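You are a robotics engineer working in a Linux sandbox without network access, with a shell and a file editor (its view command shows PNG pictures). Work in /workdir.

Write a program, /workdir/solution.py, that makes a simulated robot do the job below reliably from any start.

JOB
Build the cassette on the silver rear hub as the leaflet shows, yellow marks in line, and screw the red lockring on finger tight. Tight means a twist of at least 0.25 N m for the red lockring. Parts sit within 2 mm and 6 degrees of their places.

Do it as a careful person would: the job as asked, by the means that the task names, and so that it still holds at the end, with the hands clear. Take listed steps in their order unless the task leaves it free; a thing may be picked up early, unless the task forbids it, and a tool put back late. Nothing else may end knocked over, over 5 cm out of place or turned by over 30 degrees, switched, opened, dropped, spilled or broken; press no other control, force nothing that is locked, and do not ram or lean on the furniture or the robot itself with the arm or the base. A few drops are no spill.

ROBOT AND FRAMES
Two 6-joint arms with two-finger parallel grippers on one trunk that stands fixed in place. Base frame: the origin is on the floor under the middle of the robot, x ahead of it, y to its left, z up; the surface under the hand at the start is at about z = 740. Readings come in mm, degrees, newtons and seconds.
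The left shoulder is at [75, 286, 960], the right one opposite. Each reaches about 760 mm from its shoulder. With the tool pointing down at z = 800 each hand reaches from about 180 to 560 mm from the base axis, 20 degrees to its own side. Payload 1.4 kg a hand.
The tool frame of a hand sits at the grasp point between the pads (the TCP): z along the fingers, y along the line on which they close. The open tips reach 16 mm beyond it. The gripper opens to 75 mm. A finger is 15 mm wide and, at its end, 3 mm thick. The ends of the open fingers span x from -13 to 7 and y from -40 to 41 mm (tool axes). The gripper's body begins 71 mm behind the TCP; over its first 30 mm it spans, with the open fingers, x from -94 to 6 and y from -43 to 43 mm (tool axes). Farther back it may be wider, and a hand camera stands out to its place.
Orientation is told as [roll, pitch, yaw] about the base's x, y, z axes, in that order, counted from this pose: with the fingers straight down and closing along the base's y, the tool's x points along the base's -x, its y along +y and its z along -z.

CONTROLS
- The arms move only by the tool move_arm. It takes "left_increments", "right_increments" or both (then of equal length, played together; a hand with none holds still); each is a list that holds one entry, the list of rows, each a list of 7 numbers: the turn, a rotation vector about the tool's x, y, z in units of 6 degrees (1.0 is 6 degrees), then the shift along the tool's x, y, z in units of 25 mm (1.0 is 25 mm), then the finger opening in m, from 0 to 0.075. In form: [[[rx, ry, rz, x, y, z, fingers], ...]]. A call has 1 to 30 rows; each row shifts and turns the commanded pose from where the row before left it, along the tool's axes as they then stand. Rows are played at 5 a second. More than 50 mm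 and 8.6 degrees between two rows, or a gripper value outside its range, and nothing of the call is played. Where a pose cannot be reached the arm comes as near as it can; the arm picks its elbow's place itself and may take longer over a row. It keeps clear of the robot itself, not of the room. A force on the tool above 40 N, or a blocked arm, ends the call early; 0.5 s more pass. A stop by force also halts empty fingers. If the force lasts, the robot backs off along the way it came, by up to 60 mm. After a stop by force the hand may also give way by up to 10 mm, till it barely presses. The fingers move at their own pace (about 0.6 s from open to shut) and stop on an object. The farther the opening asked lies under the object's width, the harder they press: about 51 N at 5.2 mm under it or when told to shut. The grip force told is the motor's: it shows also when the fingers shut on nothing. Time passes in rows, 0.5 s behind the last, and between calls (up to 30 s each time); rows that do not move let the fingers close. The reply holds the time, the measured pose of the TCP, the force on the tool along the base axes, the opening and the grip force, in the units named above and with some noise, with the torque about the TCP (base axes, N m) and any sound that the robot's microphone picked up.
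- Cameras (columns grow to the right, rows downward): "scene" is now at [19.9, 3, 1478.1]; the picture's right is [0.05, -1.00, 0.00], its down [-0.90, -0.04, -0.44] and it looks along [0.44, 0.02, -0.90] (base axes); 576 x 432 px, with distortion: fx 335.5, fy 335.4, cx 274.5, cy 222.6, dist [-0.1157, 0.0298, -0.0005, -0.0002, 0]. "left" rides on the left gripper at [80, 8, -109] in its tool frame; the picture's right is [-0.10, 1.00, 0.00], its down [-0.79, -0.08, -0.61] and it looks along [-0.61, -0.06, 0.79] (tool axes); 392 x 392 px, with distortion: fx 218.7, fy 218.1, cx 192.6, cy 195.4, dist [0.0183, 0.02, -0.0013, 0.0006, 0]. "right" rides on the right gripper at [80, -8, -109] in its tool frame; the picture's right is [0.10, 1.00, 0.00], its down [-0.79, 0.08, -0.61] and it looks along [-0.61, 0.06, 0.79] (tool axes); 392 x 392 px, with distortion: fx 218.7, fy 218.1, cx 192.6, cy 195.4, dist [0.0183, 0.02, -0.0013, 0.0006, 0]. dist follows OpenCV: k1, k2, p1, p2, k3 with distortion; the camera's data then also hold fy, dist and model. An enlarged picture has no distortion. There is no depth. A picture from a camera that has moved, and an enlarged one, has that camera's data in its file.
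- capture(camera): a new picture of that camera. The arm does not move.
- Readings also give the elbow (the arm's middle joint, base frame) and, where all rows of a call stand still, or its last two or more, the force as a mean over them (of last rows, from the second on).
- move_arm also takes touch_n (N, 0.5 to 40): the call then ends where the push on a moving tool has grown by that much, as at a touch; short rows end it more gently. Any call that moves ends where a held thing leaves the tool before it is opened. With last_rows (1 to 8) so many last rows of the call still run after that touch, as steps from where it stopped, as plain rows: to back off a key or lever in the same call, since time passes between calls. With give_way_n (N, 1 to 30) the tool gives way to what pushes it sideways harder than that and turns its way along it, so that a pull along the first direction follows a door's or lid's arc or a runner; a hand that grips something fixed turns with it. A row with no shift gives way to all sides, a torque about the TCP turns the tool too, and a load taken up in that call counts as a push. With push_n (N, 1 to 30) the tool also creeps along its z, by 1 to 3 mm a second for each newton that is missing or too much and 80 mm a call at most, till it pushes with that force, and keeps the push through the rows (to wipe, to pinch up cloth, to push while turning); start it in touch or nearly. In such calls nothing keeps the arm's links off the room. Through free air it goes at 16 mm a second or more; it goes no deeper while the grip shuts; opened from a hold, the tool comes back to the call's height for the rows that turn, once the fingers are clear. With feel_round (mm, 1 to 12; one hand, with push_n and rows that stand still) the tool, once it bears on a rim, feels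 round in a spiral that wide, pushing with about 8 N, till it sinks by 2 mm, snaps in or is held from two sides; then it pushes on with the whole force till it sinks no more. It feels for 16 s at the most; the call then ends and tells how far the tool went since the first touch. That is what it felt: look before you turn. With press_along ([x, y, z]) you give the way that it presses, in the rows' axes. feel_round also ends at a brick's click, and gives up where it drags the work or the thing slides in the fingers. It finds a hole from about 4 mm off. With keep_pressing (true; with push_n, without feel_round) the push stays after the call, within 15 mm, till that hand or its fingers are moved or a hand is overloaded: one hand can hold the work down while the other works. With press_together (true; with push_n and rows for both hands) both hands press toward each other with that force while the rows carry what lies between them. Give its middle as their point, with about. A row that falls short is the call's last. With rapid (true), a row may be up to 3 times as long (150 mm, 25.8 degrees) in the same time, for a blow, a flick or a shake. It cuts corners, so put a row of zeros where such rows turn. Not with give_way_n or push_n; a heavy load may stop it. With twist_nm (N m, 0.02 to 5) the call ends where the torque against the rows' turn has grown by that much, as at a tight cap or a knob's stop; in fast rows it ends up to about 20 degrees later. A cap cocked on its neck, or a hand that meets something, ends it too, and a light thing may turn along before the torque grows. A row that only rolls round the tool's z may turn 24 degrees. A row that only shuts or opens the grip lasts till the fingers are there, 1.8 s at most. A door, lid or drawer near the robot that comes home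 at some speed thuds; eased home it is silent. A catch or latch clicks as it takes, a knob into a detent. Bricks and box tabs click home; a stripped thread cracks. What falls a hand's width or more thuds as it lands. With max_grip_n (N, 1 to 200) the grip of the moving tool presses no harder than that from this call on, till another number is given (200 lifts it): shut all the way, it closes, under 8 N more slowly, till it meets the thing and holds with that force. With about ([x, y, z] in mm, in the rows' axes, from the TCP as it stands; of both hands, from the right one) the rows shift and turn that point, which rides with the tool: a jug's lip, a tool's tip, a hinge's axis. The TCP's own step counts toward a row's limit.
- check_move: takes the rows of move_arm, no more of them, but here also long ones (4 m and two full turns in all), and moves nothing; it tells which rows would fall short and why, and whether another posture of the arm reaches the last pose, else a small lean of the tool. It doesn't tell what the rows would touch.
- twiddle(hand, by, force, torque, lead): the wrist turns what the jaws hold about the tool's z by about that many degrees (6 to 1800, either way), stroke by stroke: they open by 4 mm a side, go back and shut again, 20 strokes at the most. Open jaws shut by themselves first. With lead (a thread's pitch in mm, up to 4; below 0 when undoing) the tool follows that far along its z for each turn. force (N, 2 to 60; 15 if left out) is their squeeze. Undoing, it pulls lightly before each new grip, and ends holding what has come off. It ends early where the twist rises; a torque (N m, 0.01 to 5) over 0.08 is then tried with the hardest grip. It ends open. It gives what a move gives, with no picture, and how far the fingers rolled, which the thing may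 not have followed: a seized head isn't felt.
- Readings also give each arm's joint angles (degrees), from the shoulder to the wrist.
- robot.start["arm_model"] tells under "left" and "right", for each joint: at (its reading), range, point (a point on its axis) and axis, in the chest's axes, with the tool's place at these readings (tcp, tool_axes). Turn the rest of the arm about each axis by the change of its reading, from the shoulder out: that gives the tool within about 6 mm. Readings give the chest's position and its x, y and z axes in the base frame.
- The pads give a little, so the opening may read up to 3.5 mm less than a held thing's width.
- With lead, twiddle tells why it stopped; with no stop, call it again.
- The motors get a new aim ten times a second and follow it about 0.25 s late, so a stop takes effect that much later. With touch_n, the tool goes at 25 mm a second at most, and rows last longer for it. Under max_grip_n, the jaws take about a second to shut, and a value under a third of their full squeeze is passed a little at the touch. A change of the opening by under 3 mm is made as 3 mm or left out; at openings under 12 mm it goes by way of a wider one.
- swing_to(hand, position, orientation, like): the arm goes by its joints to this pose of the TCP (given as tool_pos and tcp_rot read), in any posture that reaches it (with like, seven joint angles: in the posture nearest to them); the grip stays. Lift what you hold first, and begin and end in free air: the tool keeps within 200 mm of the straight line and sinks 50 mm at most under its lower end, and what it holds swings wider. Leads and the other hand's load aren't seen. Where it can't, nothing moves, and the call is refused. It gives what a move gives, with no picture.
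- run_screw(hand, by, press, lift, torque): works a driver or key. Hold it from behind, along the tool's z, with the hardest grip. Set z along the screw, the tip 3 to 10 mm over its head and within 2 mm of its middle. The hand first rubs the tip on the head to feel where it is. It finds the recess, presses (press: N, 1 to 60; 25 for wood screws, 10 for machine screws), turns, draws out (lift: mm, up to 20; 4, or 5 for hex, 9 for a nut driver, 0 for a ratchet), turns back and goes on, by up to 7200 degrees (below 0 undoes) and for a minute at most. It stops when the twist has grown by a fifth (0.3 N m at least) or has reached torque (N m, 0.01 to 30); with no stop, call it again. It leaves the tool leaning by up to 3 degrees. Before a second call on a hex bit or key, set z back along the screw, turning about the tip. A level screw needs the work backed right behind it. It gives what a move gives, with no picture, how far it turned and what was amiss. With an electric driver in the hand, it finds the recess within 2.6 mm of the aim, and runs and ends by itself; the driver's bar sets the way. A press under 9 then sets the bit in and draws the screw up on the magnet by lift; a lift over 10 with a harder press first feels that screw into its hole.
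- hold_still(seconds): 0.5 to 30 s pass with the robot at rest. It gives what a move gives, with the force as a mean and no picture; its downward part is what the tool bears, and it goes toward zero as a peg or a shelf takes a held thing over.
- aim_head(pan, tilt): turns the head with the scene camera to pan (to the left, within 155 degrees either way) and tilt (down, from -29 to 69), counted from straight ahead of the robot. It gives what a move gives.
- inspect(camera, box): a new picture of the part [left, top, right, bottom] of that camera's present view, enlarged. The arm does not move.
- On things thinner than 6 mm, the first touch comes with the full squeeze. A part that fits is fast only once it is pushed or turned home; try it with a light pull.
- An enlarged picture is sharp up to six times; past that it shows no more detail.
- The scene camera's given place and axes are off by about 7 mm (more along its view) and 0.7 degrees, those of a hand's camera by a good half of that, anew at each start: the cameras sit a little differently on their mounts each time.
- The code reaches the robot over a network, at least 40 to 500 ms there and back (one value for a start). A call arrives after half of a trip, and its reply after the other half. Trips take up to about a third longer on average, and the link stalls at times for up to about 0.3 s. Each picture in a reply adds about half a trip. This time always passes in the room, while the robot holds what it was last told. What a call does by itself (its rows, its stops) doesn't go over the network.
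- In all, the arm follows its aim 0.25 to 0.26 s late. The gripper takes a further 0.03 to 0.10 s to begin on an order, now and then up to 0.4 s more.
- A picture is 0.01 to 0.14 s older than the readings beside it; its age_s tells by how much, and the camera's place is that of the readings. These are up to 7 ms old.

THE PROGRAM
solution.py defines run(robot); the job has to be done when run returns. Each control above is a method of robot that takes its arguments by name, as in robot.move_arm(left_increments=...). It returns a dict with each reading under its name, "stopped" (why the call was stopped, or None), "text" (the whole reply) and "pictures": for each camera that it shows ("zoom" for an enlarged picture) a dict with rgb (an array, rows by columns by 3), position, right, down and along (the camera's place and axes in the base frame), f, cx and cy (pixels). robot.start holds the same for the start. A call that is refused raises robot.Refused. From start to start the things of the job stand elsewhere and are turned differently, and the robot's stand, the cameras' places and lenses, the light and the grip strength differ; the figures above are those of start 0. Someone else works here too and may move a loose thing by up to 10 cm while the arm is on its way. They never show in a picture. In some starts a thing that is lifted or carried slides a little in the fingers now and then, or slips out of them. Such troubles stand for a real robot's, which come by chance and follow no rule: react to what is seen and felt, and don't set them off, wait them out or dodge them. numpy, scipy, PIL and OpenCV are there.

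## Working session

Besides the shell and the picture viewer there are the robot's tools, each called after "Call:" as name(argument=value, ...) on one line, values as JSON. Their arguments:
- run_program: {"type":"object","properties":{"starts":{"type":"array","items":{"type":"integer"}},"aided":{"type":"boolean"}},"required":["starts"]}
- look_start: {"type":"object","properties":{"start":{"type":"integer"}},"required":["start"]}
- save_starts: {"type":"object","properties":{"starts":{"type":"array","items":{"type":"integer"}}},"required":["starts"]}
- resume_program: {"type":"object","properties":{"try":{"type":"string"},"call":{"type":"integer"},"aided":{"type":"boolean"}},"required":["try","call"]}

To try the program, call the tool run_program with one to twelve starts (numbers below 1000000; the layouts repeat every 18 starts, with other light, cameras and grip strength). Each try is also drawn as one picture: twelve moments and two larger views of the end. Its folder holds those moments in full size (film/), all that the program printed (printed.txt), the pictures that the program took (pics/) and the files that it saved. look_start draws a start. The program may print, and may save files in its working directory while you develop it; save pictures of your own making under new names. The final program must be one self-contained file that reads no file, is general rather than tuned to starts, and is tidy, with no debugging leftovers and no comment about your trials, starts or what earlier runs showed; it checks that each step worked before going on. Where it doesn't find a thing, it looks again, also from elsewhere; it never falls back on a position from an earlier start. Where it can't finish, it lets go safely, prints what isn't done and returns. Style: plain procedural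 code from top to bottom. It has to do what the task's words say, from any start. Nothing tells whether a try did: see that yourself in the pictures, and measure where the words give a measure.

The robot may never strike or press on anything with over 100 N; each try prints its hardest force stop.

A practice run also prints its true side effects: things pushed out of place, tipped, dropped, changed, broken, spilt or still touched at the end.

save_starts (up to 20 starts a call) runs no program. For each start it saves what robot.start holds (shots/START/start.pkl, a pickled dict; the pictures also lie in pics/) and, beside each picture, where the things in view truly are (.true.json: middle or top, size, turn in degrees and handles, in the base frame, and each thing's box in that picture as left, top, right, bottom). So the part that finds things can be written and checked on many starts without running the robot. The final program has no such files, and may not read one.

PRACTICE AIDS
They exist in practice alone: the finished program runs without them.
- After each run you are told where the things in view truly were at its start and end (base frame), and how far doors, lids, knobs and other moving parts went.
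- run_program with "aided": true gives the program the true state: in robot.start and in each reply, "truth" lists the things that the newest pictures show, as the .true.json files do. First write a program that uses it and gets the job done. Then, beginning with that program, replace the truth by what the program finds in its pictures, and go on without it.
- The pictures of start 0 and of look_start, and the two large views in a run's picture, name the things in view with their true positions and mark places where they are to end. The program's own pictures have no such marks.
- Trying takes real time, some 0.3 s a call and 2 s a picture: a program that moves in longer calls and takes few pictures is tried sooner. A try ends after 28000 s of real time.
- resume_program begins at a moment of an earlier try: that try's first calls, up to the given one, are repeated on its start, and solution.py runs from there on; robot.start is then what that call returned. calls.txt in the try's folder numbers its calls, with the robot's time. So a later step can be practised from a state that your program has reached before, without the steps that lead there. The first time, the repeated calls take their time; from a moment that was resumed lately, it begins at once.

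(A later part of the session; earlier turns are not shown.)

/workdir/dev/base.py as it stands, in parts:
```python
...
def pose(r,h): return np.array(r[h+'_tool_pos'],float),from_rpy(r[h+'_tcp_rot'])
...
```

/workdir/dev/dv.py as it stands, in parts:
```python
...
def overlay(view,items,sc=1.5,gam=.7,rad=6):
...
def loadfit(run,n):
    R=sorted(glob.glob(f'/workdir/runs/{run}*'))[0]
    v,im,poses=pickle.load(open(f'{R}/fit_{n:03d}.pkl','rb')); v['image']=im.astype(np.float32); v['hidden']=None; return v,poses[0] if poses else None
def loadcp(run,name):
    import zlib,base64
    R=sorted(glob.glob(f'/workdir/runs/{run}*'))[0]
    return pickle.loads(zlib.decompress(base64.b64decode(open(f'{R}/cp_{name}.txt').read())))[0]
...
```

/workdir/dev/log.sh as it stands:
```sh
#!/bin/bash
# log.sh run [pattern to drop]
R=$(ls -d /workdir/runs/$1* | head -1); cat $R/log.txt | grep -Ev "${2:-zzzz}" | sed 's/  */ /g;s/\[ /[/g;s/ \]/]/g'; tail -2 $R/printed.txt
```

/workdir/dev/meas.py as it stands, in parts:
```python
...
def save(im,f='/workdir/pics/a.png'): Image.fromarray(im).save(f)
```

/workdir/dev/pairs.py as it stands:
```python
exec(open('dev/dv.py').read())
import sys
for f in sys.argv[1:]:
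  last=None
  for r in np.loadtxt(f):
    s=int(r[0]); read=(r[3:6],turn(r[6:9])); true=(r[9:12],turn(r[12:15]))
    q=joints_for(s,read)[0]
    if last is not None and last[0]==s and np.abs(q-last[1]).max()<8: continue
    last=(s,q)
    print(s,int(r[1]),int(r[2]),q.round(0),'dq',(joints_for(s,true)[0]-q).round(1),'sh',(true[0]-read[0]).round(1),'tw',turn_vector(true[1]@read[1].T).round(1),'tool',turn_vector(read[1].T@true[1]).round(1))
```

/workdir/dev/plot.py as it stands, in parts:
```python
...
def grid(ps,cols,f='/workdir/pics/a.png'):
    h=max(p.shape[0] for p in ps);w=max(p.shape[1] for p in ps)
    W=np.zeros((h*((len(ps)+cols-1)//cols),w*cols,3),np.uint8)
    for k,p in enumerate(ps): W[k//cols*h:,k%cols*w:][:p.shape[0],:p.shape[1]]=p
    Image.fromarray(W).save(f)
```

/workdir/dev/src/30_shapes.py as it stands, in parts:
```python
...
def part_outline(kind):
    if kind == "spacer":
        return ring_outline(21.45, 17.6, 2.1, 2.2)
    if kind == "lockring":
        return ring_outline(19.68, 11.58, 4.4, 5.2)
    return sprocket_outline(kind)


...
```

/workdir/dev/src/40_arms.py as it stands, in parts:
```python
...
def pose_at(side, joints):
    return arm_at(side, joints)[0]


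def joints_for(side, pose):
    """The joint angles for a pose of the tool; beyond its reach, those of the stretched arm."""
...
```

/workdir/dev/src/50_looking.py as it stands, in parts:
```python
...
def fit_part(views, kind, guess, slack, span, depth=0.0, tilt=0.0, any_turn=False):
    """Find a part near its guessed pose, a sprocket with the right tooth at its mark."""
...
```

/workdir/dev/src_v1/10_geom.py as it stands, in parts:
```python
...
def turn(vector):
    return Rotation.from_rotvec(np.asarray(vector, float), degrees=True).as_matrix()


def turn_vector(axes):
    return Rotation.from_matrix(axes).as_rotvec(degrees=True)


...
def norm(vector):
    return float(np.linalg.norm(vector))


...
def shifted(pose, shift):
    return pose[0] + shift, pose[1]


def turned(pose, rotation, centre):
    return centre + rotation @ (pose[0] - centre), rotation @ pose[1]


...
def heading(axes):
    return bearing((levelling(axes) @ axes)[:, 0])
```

```bash
cd /workdir; for s in 12 0; do echo == $s; dev/log.sh 026_start$s 'settled|found|CHECKP|TRUTH|^\[.*\] mark|File' | cut -c1-150 | head -50; done; cat dev/show.py; python3 - <<'E'
from PIL import Image
import glob
fs=['13/fit_017','13/fit_018','6/fit_020','6/fit_021']
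ims=[Image.open(f'runs/026_start{f}.jpg').resize((640,520)) for f in fs]
o=Image.new('RGB',(1280,1040))
for i,m in enumerate(ims): o.paste(m,(i%2*640,i//2*520))
o.save('pics/a.png')
E
```

```text
== 12
[6 17s] cal 0.83 [1.7 -1.2 2.6] [0.3 0.3 -0.1]
[8 17s] cal 0.90 [-2.8 0.7 -4.] [-0.3 -0. 0.4]
[35 20s] survey 15 [488.8 -110. 881.9] -179.37 747.65
[35 20s] PART 28 left [16.6 8. 0.9] 0.00
[37 34s] hub scene #1 0.85 [0.1 -0.1 -0.1] [0. -0. -0.]
[38 34s] hub hand #2 0.87 [-1.2 9.9 7.5] [1.5 -2. -0.6]
[39 34s] hub hand #3 0.87 [-0.2 0.2 0.] [-0. 0.1 -0.1]
[41 40s] sight #4 0.26 [-8.5 -28.2 6.3] [-1.1 5.2 -1.]
[41 40s] TROUBLE the 28-tooth sprocket is not where it was
[73 60s] survey 15 [488.9 -110. 881.8] -179.41 747.65
[73 60s] PART 28 left [16.6 7.9 0.9] 0.00
[75 75s] hub scene #5 0.85 [0. -0. -0.] [-0. -0. 0.]
[76 75s] hub hand #6 0.84 [0.9 0.3 0.8] [-0. -0.1 -0.1]
[77 75s] hub hand #7 0.86 [-0. 0.2 -0.1] [-0. 0.1 0.1]
[79 81s] sight #8 0.27 [-9.2 -34.1 10.3] [-1.4 4.7 4.5]
[79 81s] TROUBLE the 28-tooth sprocket is not where it was
Looking again, because the 28-tooth sprocket is not where it was.
Not finished: the 28-tooth sprocket is not where it was.
== 0
[6 18s] cal 0.87 [-6.9 2.7 6.5] [0. 0. 0.]
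[8 18s] cal 0.86 [-3.1 1.7 5.] [0.2 0.2 -0.3]
[36 21s] survey 15 [425.1 -9.1 879.5] -179.69 745.65
[36 21s] PART 28 left [12.4 6.3 0.9] 4.00
[38 38s] hub scene #1 0.92 [0. -0.1 0.1] [-0. -0. -0.1]
[39 38s] hub hand #2 0.33 [13.6 1.8 2.1] [-0.9 -1.9 -1.3]
[39 38s] TROUBLE the right hand's camera can't make out the hub
[69 50s] survey 15 [425.1 -9.1 879.5] -179.69 745.65
[69 50s] PART 28 left [12.4 6.3 0.9] 4.00
[71 66s] hub scene #3 0.93 [0. -0.1 0.1] [-0. -0. -0.1]
[72 66s] hub hand #4 0.65 [13.7 3.1 1.4] [-0.8 6. -2.4]
[73 66s] hub hand #5 0.81 [0.5 0.6 -0.8] [-0.4 0.3 -0.3]
[75 72s] sight #6 0.86 [17.5 3.9 13.7] [-2.3 1.5 0.6]
[77 75s] sight #7 0.89 [0.9 0.3 0.] [0.1 -0. 0.1]
[79 80s] sight #8 0.82 [-0.5 1.3 -0.3] [0.1 0. 0.1]
[79 80s] close_in [0.3 1. 0.4] [-0. -0.1 -0.1]
[81 84s] sight #9 0.84 [-0.7 -0.2 -0.6] [0. 0.1 -0.1]
[81 84s] close_in [0.3 -1.3 1.2] [0.1 -0.2 -0.2]
[83 89s] gripped 1.30
[84 91s] picked 1.30 [1.5 2.1 -2.4]
[88 100s] held #11 0.30 [6.5 -26. 11.1] [1.2 -2.7 -1.7]
[88 100s] TROUBLE the 28-tooth sprocket can't be made out in the hand
    raise Trouble(f"there is no free way for the {hand.name} arm")
<run_path>.Trouble: there is no free way for the left arm
import sys,glob,cv2,numpy as np
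sys.path.insert(0,'/workdir/dev')
from plot import grid
R=sys.argv[1]
R=sorted(glob.glob('/workdir/runs/*'))[-1] if R=='-' else sorted(glob.glob(f'/workdir/runs/{R}*'))[0]
cols=int(sys.argv[2]); ims=[]
for n in sys.argv[3:]:
    im=cv2.imread(f'{R}/fit_{int(n):03d}.jpg')[...,::-1].copy()
    if im.shape[1]>700: lab=im[:24,:250].copy(); im=im[32:620,138:726].copy(); im[:24,:250]=lab
    s=min(588,1700//cols); ims.append(cv2.resize(im,(s,s),interpolation=cv2.INTER_AREA))
grid(ims,cols)
```

View /workdir/pics/a.png

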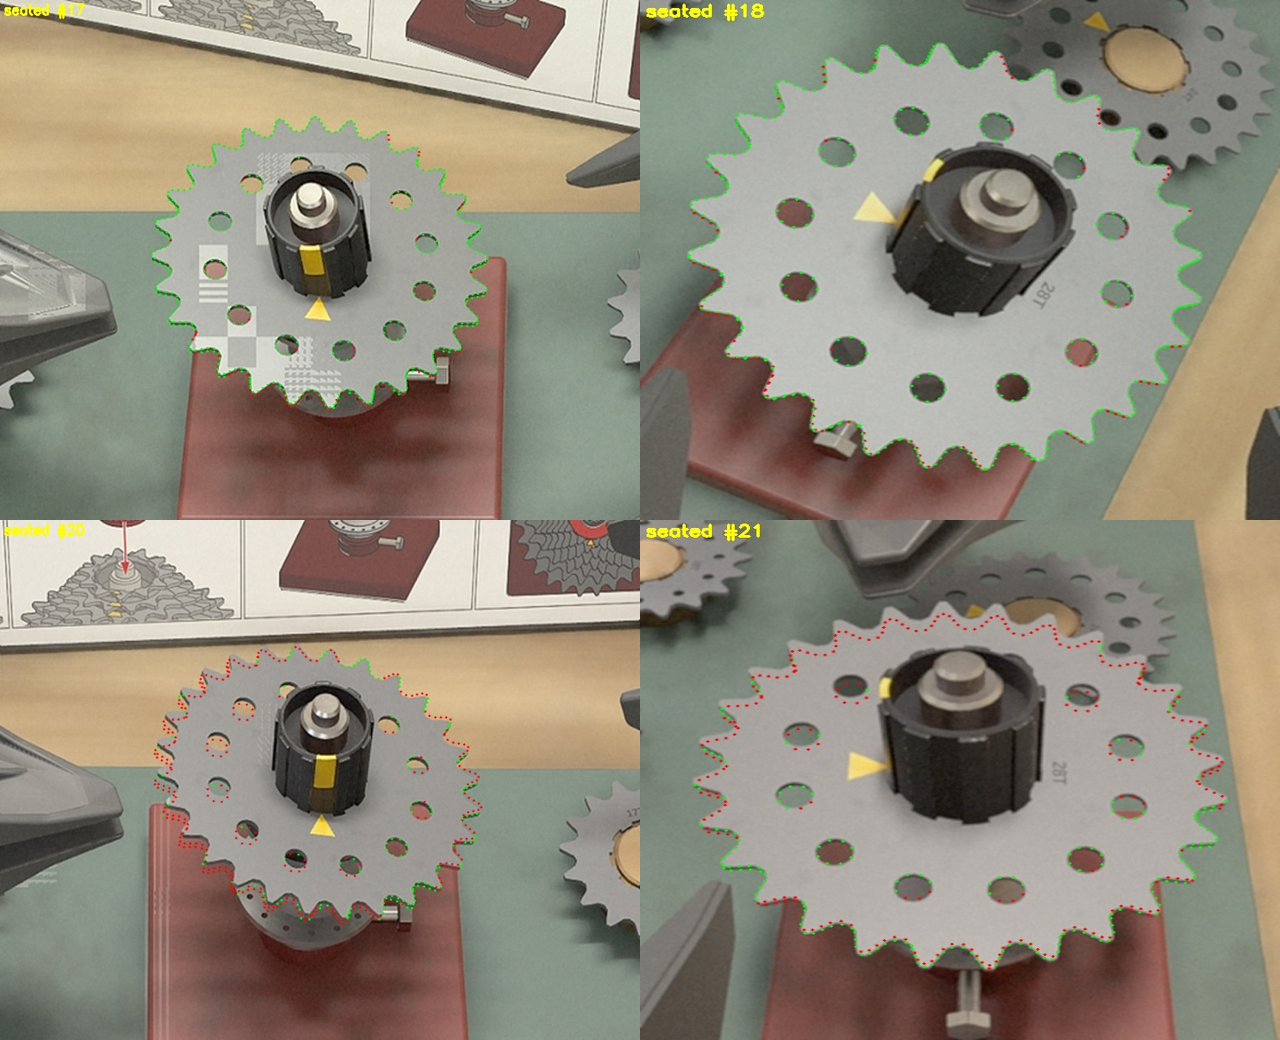

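```bash
cd /workdir; cat > dev/show.py <<'E'
import sys,glob,cv2,numpy as np
sys.path.insert(0,'/workdir/dev')
from plot import grid
# show.py run cols n|run:n ...
def rd(R): return sorted(glob.glob(f'/workdir/runs/{R}*'))[0]
cols=int(sys.argv[2]); ims=[]
for n in sys.argv[3:]:
    R,n=n.split(':') if ':' in n else (sys.argv[1],n)
    im=cv2.imread(f'{rd(R)}/fit_{int(n):03d}.jpg')[...,::-1].copy()
    if im.shape[1]>700: lab=im[:24,:250].copy(); im=im[32:620,138:726].copy(); im[:24,:250]=lab
    s=min(500,1500//cols); ims.append(cv2.resize(im,(s,s),interpolation=cv2.INTER_AREA))
grid(ims,cols)
E
python3 dev/show.py 026_start0 3 2 4 026_start12:4 10 11 6; sed -n '30,80p' dev/dv.py
```

```text
            ok=in_picture(v,u,3)&(E[:,6]>0)
            o,s=nearest_edges(v,u,n,reach)
            pull=np.column_stack([((project(v,X+d)-u)*n).sum(1)*100 for d in np.eye(3)*.01])
            J=np.zeros((len(X),nf+6*nv)); J[:,nf+6*j:nf+6*j+6]=np.c_[pull,np.radians(np.cross(X-p[0],pull))]
            for k,key in enumerate(free):
                t2=dict(th);t2[key]+=1e-6; E2=make(t2)(eye)
                J[:,k]=(((E2[:,:3]-E[:,:3])@p[1].T)*pull).sum(1)*1e6
            rows.append(np.c_[J,o,s*E[:,6]][ok])
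        A=np.vstack(rows);J,o,w=A[:,:-2],A[:,-2],A[:,-1];x=np.zeros(J.shape[1])
        K=np.diag(np.r_[np.ones(nf)*.3,np.tile(1/np.array(slack,float)**2,nv)])
        for sp in np.geomspace(reach,.4,8):
            W=J.T*(w/(1+((o-J@x)/sp)**2)**1.5); x=np.linalg.solve(W@J+K,W@o)
        for k,key in enumerate(free): th[key]=float(th[key]+x[k])
        poses=[(p[0]+x[nf+6*j:][:3],turn(x[nf+6*j+3:][:3])@p[1]) for j,p in enumerate(poses)]
    print({k:round(v,2) for k,v in th.items()},'share',round(float((w*(abs(o-J@x)<.8)).sum()/w.sum()),2))
    return th,poses
def loadfit(run,n):
    R=sorted(glob.glob(f'/workdir/runs/{run}*'))[0]
    v,im,poses=pickle.load(open(f'{R}/fit_{n:03d}.pkl','rb')); v['image']=im.astype(np.float32); v['hidden']=None; return v,poses[0] if poses else None
def loadcp(run,name):
    import zlib,base64
    R=sorted(glob.glob(f'/workdir/runs/{run}*'))[0]
    return pickle.loads(zlib.decompress(base64.b64decode(open(f'{R}/cp_{name}.txt').read())))[0]
def note(*a): pass
```

View /workdir/pics/a.png

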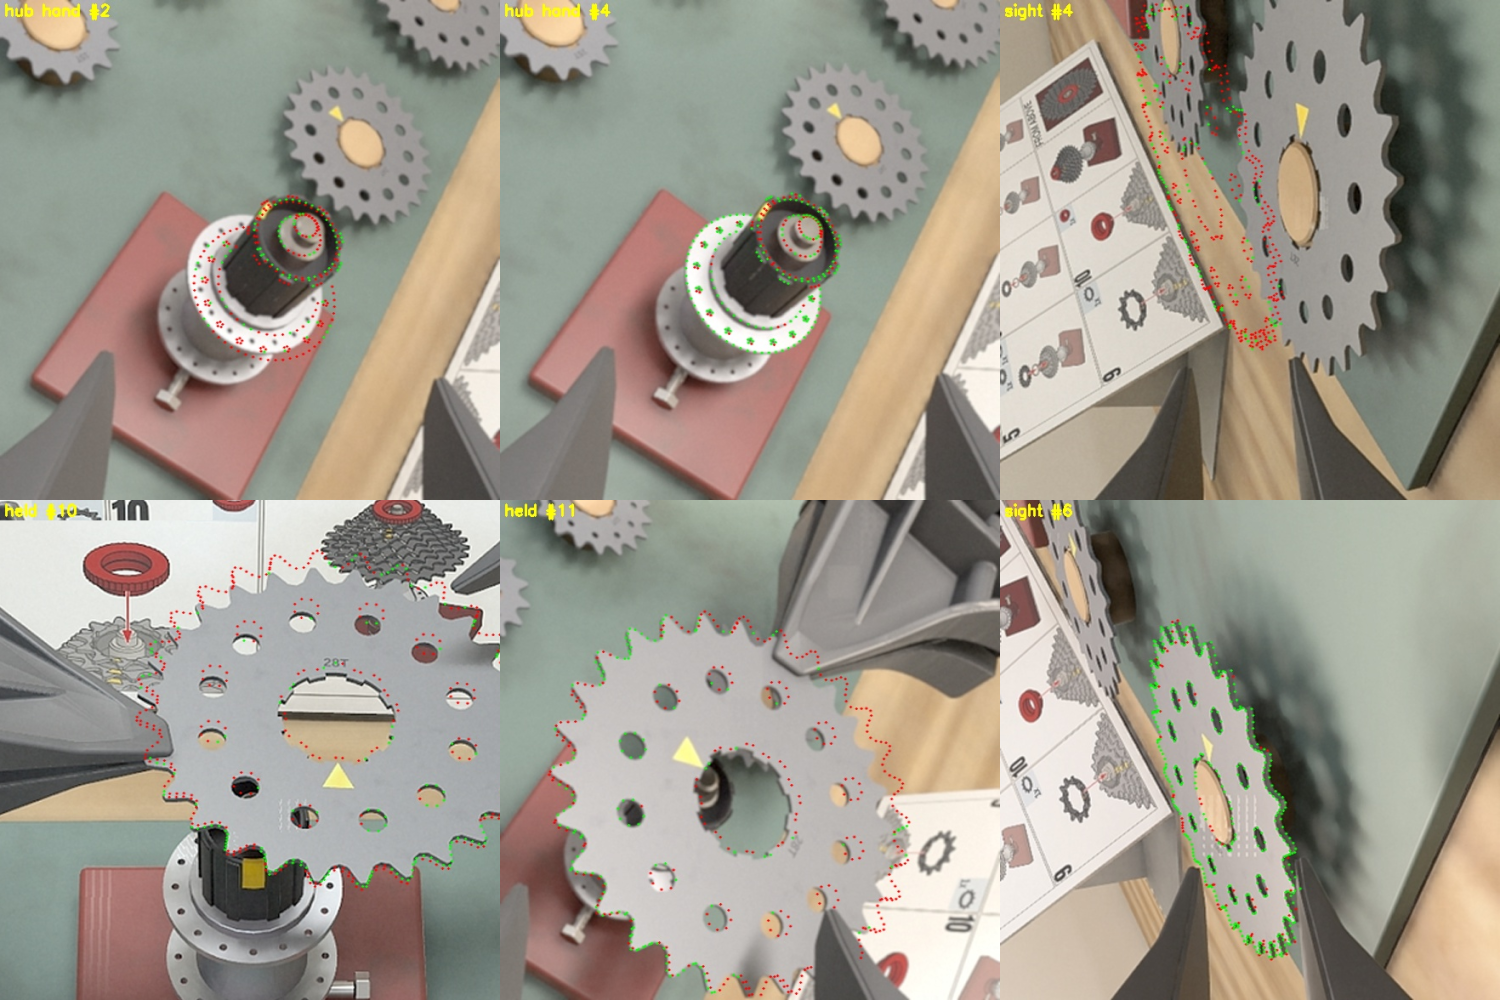

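```bash
cd /workdir; cat > dev/t3.py <<'E'
exec(open('dev/dv.py').read())
b=loadcp('026_start12','0_1'); part=[p for p in b.parts if p.kind==28][0]
v,_=loadfit('026_start12',4)
for span,depth,tilt in((22,11,6),(45,20,10),(45,30,14)):
    t=time.time(); p,s=fit_part([v],28,part.pose,[span]*3+[6]*3,span,depth,tilt,True); print(s,p[0]-part.pose[0],turn_vector(p[1]@part.pose[1].T),time.time()-t)
print(v['pose'][0]-part.pose[0])
E
python3 dev/t3.py; python3 dev/pairs.py runs/026_start{13,6,12,0}/pairs.txt | sed 's/  */ /g;s/\[ /[/g;s/ \]/]/g;s/\. / /g;s/\.\]/]/g' | cut -d't' -f1,2; for s in 13 6 12 0; do grep settled runs/026_start$s/log.txt | head -8 | sed 's/  */ /g;s/settled//' | tr '\n' ' '; echo; done
```

```text
0.2533478201298343 [ -6.27 -37.37   9.05] [ -2.63   4.64 -10.69] 0.5173807144165039
0.31295091414035386 [ -9.95 -39.13  14.2 ] [0.11 9.75 0.84] 3.499868631362915
0.36520462608179793 [-18.37 -34.79  21.73] [  0.29  13.4  -35.33] 8.540867567062378
[-116.97  176.91   76.2 ]
-1 0 39 19.0 dq 0.1 sh [-0.9 0.4 1] tw [0.1 0.1 -1.3] 
1 0 42 -49.0 dq -1.4 sh [-0.2 10.9 -0.4] tw [0.5 -2.6 1.5] 
1 1 57 -2.0 dq -1.1 sh [-8.2 6.1 8.1] tw [-0.4 -1.1 -1.5] 
-1 0 37 -4.0 dq -0.9 sh [12.7 -8.1 0.1] tw [0.9 -0.7 -0.5] 
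1 0 40 -25.0 dq 0.9 sh [14 -2.5 -0.2] tw [0.1 -1.6 -0.2] 
1 1 56 14.0 dq -0.1 sh [10.3 -3.4 -0.4] tw [0.8 -1.5 -2.7] 
-1 0 38 6.0 dq -0.8 sh [4.8 -8 -4.5] tw [-1.5 2 0.6] 
-1 0 72 7.0 dq -0.1 sh [-16.3 -3.5 -1.6] tw [0.8 -6 2.4] 
1 0 75 -38.0 dq -0.8 sh [-17.4 -4.5 -11.9] tw [2.3 -1.5 -0.6] 
[2 8s]  [ 0.2 -0.4 -1.1] [-0.1 0.3 -0.2] [4 14s]  [-1.4 0.5 -1.2] [ 0.3 0.3 -0.1] [45 40s]  [0.7 0.7 0.8] [ 0.2 -0.2 0.1] [47 44s]  [ 0.7 -0.4 1.2] [ 0.1 -0.3 -0.2] [49 48s]  [ 0.1 -1.7 -1.1] [-0.3 0.2 0.2] [58 74s]  [ 0.1 0.3 -3.4] [0.2 0.9 0.4] [61 78s]  [ 0. 0.1 -1. ] [-0. 0.6 0.2] [74 102s]  [-0.2 1.1 -1.3] [-0.1 -0.8 -0.3] 
[2 6s]  [0.7 0.4 0.1] [-0.1 -0.1 -0. ] [4 14s]  [-0.8 0.3 -1.2] [ 0.3 0.3 -0.1] [43 58s]  [-1.9 0.3 -1.6] [0. 0.6 0.2] [45 63s]  [-0.8 0. -0.9] [ 0.2 -0.1 -0.1] [47 69s]  [-1.5 0.4 -1.8] [-0.3 0.5 0.2] [49 74s]  [0.4 0.9 0.5] [ 0.1 -0.3 0. ] [57 95s]  [-1.2 0.6 -6.6] [0.6 1.2 0.2] [60 100s]  [-0.8 -0.6 -2.7] [ 0.3 0.2 -0.3] 
[2 10s]  [ 1. -0.4 -1. ] [-0.4 0.2 -0.1] [4 17s]  [-0.1 -0.2 -1. ] [0.1 0.1 0.1] [44 51s]  [-0.5 1.1 -0.3] [0.2 0.1 0. ] [46 59s]  [-0.3 0.5 -0.3] [ 0. -0. -0.1] [82 92s]  [0.4 0.2 0.4] [ 0. -0. -0.] [84 100s]  [ 0.5 -0.1 -0.4] [ 0.1 -0. 0.1] 
[2 9s]  [ 0. 0. -0.4] [-0.1 -0.1 -0.1] [4 18s]  [-0.3 0.7 -1.2] [0.1 0.2 0.3] [42 49s]  [ 0. -0.9 0.7] [-0.3 -0.1 -0.1] [78 80s]  [-0.4 -0.3 0.1] [0.1 0.1 0.1] [80 84s]  [-0.9 0.5 -1.5] [-0.1 0.2 0.1] 
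```

```bash
cd /workdir; cat > dev/t3.py <<'E'
exec(open('dev/dv.py').read())
b=loadcp('026_start12','0_1'); part=[p for p in b.parts if p.kind==28][0]
v,_=loadfit('026_start12',4); print(part.pose[0],heading(part.pose[1]))
print([(p.kind,p.pose[0].round()) for p in b.parts][:8])
grid([overlay(v,[(part_outline(p.kind),p.pose) for p in b.parts[:2]]),np.array(Image.open('runs/026_start12/film.png').convert('RGB').resize((784,588)))[:,:588]],2)
E
python3 dev/t3.py; grep found runs/026_start12/log.txt | head -4
```

```text
[505.52 213.66 769.63] -167.90136649254305
[(28, array([506., 214., 770.])), (24, array([511.,  59., 770.])), (21, array([346., 224., 767.])), (19, array([361.,  99., 768.])), (17, array([ 522., -251.,  771.])), (15, array([347., -11., 768.])), (13, array([ 527., -446.,  771.])), (11, array([ 528., -355.,  772.]))]
[19 20s] found 28 [505.5 213.7 769.6] -167.90 0.86
[20 20s] found 24 [511.2  59.  769.7] 165.10 0.87
[21 20s] found 21 [346.3 223.9 767.1] -159.93 0.90
[22 20s] found 19 [361.2  98.6 768.5] 172.11 0.89
```

View /workdir/pics/a.png

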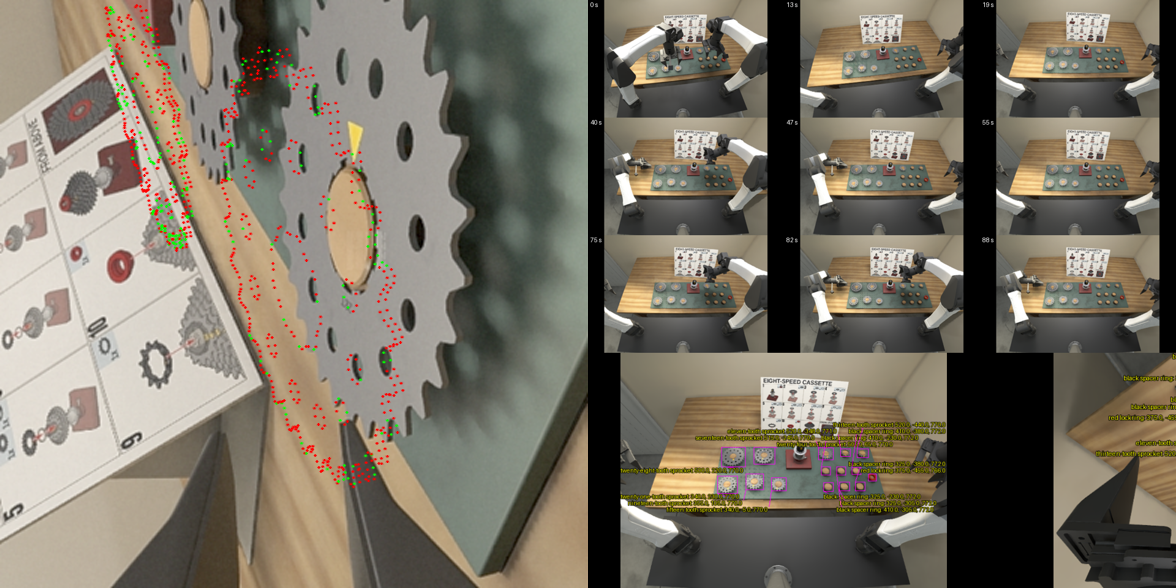

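```bash
cd /workdir; cat > dev/t4.py <<'E'
exec(open('dev/dv.py').read())
np.set_printoptions(precision=1,suppress=True,linewidth=180)
def load(fs):
    out=[]
    for f in fs:
        for r in np.atleast_2d(np.loadtxt(f)):
            s=int(r[0]); read=(r[3:6],turn(r[6:9])); true=(r[9:12],turn(r[12:15])); q=joints_for(s,read)
            if norm(turn_vector(true[1]@read[1].T))>10: continue
            prev=[o for o in out if o[0]==s]
            if prev and np.abs(q-prev[-1][1]).max()<22: continue
            out.append((s,q,read,true,int(r[1])))
    return out
def diff(a,b): return np.r_[a[0]-b[0],turn_vector(a[1]@b[1].T)]
EYE=np.array([20,0,1478.])
def H(s,q):
    p=pose_at(s,q); J=np.array([diff(pose_at(s,q+d),p) for d in np.eye(6)*.01]).T*100
    W=np.array([diff(shifted(p,d),p) for d in np.eye(3)]+[diff(turned(p,turn(d*.01),EYE),p)*100 for d in np.eye(3)]).T
    return np.hstack([J*(s>0),J*(s<0),W])
def run(data,sj,sw,noise,show=False):
    x=np.zeros(18); P=np.diag(np.r_[sj,sj,sw]**2.); E=[]
    for s,q,read,true,held in data:
        h=H(s,q); e=diff(true,read)-h@x; E.append(e)
        if show: print(s,held,q.round(),diff(true,read),e)
        K=P@h.T@np.linalg.inv(h@P@h.T+np.diag(np.array(noise)**2.)); x=x+K@e; P=P-K@h@P
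    if show: print(x[:6],x[6:12],x[12:])
    return np.array(E)
if __name__=='__main__':
    d1=load([f'runs/{r}_start1/pairs.txt' for r in('016','017','019','021','023')])
    for sj in ([2]*6,[.5,.7,1,2,2,2],[.5,.5,.5,2.5,2.5,2.5]):
        E=run(d1,sj,[5,5,7,.5,.5,.5],[2,2,2,.6,.6,.6]); print(sj,E[2:8].std(0),E[8:].std(0),np.abs(E[2:]).max(0))
    run(d1[:14],[.7,.7,1.2,2,2,2],[5,5,7,.5,.5,.5],[2,2,2,.6,.6,.6],True)
    for s in (13,6,0): run(load([f'runs/026_start{s}/pairs.txt']),[.7,.7,1.2,2,2,2],[5,5,7,.5,.5,.5],[2,2,2,.6,.6,.6],True)
E
python3 dev/t4.py | sed 's/  */ /g;s/\[ /[/g;s/ \]/]/g;s/\. / /g;s/\.\]/]/g'
```

```text
[2, 2, 2, 2, 2, 2] [3.2 1.3 3.1 0.9 0.5 0.1] [1.9 1.3 1.6 0.2 0.6 0.3] [7.6 3.5 5.6 1.8 1.1 1.1]
[0.5, 0.7, 1, 2, 2, 2] [3.3 0.7 3.3 0.8 0.6 0.1] [1.9 1.2 1.6 0.2 0.6 0.3] [7.5 3.1 6.2 1.6 1.2 1]
[0.5, 0.5, 0.5, 2.5, 2.5, 2.5] [3.4 0.9 3.2 0.8 0.6 0.1] [2 1.2 1.5 0.2 0.6 0.3] [7.6 3 6.1 1.6 1.2 1]
-1 0 [7 14 83 63 54 -99] [-6 3.4 -3.3 2.8 2.2 -2.1] [-6 3.4 -3.3 2.8 2.2 -2.1]
1 1 [60 57 77 -5 171 -54] [2.7 10.1 -7.9 -0.1 -0.3 0.7] [4.9 8.9 -5.3 -0.4 -0.5 0.9]
1 1 [61 57 100 -63 163 -87] [1.9 9.5 -5.2 -0 -0.4 0.7] [-0.3 -0.7 2.1 0.2 -0.3 0]
1 0 [-2 42 84 58 23 90] [-6 7.5 -3.9 1.1 -0.8 0.5] [-7.2 -0.9 1.8 0.7 -1 -0.2]
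-1 0 [34 9 134 12 94 0] [-2.9 5.8 -11.1 2.8 1.7 -2.1] [1.8 -1.7 -6.1 0.1 0.2 0]
-1 1 [36 44 55 56 94 2] [-1.5 4.2 -9.6 1 2 -2.2] [2.6 0.4 -4.1 -1.6 0.3 -0.1]
-1 0 [35 9 134 12 98 10] [-2.8 6.4 -12.1 2.5 1 -2.1] [0.3 0.2 -3.2 0.3 -0.7 -0.1]
-1 1 [36 45 54 58 98 11] [-3.3 4 -7.4 3.4 2 -2.2] [-0.7 0.1 1 1.1 0.5 -0.1]
-1 0 [3 44 89 44 26 97] [-0.9 -1.6 -0.5 2 2.8 -1.7] [-4.1 -1.4 1.1 -0.2 0 -0.1]
1 0 [-48 55 97 72 31 -48] [-3.4 7.1 -9.9 1 -1.6 -0.4] [0.6 1.9 -4.5 0.6 -1.1 -1.1]
1 1 [11 56 100 -68 17 94] [-7.9 5.5 -3.3 0.2 -0.3 0.6] [-7 -3.3 2.5 0.1 1.1 -0.1]
1 0 [-2 47 81 59 21 89] [-7 5.1 -7.1 0.2 -0.8 -0.1] [-3.8 -2.3 -0.8 0.1 0.3 -0.5]
-1 0 [16 16 122 17 90 -7] [-3.7 6.3 -8.6 3.2 0.2 -2.1] [-0 -0.3 0.4 0.3 -0.8 0]
-1 1 [37 45 54 57 99 12] [-3.4 4 -7.4 3.2 2.3 -2.4] [-0.6 0.2 0.8 0.6 0.8 -0.2]
[-0.3 -0.7 1.2 -1 -0 -0.3] [-0.9 -0.1 0 0.4 -2.2 2.5] [-4 1.8 -9.5 0.2 -0.2 0.1]
-1 0 [19 44 75 51 38 86] [-0.9 0.4 1 0.1 0.1 -1.3] [-0.9 0.4 1 0.1 0.1 -1.3]
1 0 [-49 68 60 80 33 -32] [-0.2 10.9 -0.4 0.5 -2.6 1.5] [2.1 10.2 -0.6 0.4 -2.7 1.6]
1 1 [-2 34 136 -62 19 76] [-8.2 6.1 8.1 -0.4 -1.1 -1.5] [-3.4 -0.3 5 -0.2 0.9 -0.6]
[-0.4 0.1 -0.2 -2.4 -1.9 0.6] [-0.6 -0.1 -0 -0.6 0.2 0.8] [-3.4 2.9 2.9 0.1 0.3 0]
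-1 0 [-4 61 59 69 24 86] [12.7 -8.1 0.1 0.9 -0.7 -0.5] [12.7 -8.1 0.1 0.9 -0.7 -0.5]
1 0 [-25 64 70 42 23 4] [14 -2.5 -0.2 0.1 -1.6 -0.2] [5.4 1.7 1.5 0.2 -1.3 -0.2]
1 1 [14 56 97 -58 31 87] [10.3 -3.4 -0.4 0.8 -1.5 -2.7] [-0.2 0.7 -2.6 1.1 -0 -2.3]
[-0 0.3 -0.5 -0.2 -1.1 -0.8] [-0.5 0.1 -0.2 -0.2 -0.7 -0.1] [7.5 -2.3 -4.1 0.1 -0.3 -0.3]
-1 0 [7 44 77 66 37 66] [-16.3 -3.5 -1.6 0.8 -6 2.4] [-16.3 -3.5 -1.6 0.8 -6 2.4]
1 0 [-38 62 78 73 28 -36] [-17.4 -4.5 -11.9 2.3 -1.5 -0.6] [-3.8 -0.2 -8.1 2.4 -2.1 -0.2]
[0 -0.2 0.1 -2 0.7 -1.1] [0.4 -0.6 -0.3 -2.3 0.1 -3.7] [-11.1 -3.9 -0.1 -0.2 0.7 -0.1]
```

```bash
cd /workdir; cat > dev/t5.py <<'E'
__name__='x'
exec(open('dev/t4.py').read())
def run9(data,sj,sw,noise,show=False):
    X={s:np.zeros(9) for s in(1,-1)}; PP={s:np.diag(np.r_[sj,sw]**2.) for s in(1,-1)}; E=[];seen=set()
    for s,q,read,true,held in data:
        x,P=X[s],PP[s]
        h=H(s,q); h=np.hstack([h[:,:6]+h[:,6:12],h[:,12:15]]); e=diff(true,read)-h@x
        if s in seen: E.append(e)
        seen.add(s)
        if show: print(s,held,q.round(),diff(true,read),e)
        K=P@h.T@np.linalg.inv(h@P@h.T+np.diag(np.array(noise)**2.)); X[s]=x+K@e; PP[s]=P-K@h@P
    return np.array(E)
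d1=load([f'runs/{r}_start1/pairs.txt' for r in('016','017','019','021','023')])
d1=[d1[3]]+d1[:3]+d1[4:]
for sj in ([2]*6,[.7,.7,1.2,2,2,2],[.5,.5,.5,2.5,2.5,2.5]):
    E=run9(d1,sj,[9,9,7],[2,2,2,.6,.6,.6]); print(sj,E[:8].std(0),E[8:].std(0),np.abs(E).max(0))
    for s in (13,6): print(run9(load([f'runs/026_start{s}/pairs.txt']),sj,[9,9,7],[2,2,2,.6,.6,.6]))
E
python3 dev/t5.py | sed 's/  */ /g;s/\[ /[/g;s/ \]/]/g;s/\. / /g;s/\.\]/]/g'
```

```text
[2, 2, 2, 2, 2, 2] [3.1 1.6 3.5 0.8 0.5 0.4] [1.8 1.3 1.3 0.2 0.5 0.2] [6.9 4.1 10 1.7 1.1 1.3]
[[-8.5 -1.9 6.2 -0.4 1.1 -1.3]]
[[2.2 2 -2.9 1.3 -0.2 -1.9]]
[0.7, 0.7, 1.2, 2, 2, 2] [3.5 1.2 3.5 0.8 0.5 0.4] [1.8 1.3 1.2 0.2 0.5 0.2] [8.5 3.4 9.6 1.7 1.2 1.1]
[[-3 -1 4.7 -0.1 0.9 -0.6]]
[[1.7 0.9 -2.6 1.2 -0.2 -2]]
[0.5, 0.5, 0.5, 2.5, 2.5, 2.5] [3.8 0.9 3.6 0.8 0.6 0.3] [1.9 1.3 1.2 0.2 0.5 0.2] [9.5 3.3 9.7 1.8 1.2 1]
[[0.3 -0.8 3.4 0 0.9 -0.2]]
[[2.1 0.3 -2.8 1.2 -0.1 -2]]
```

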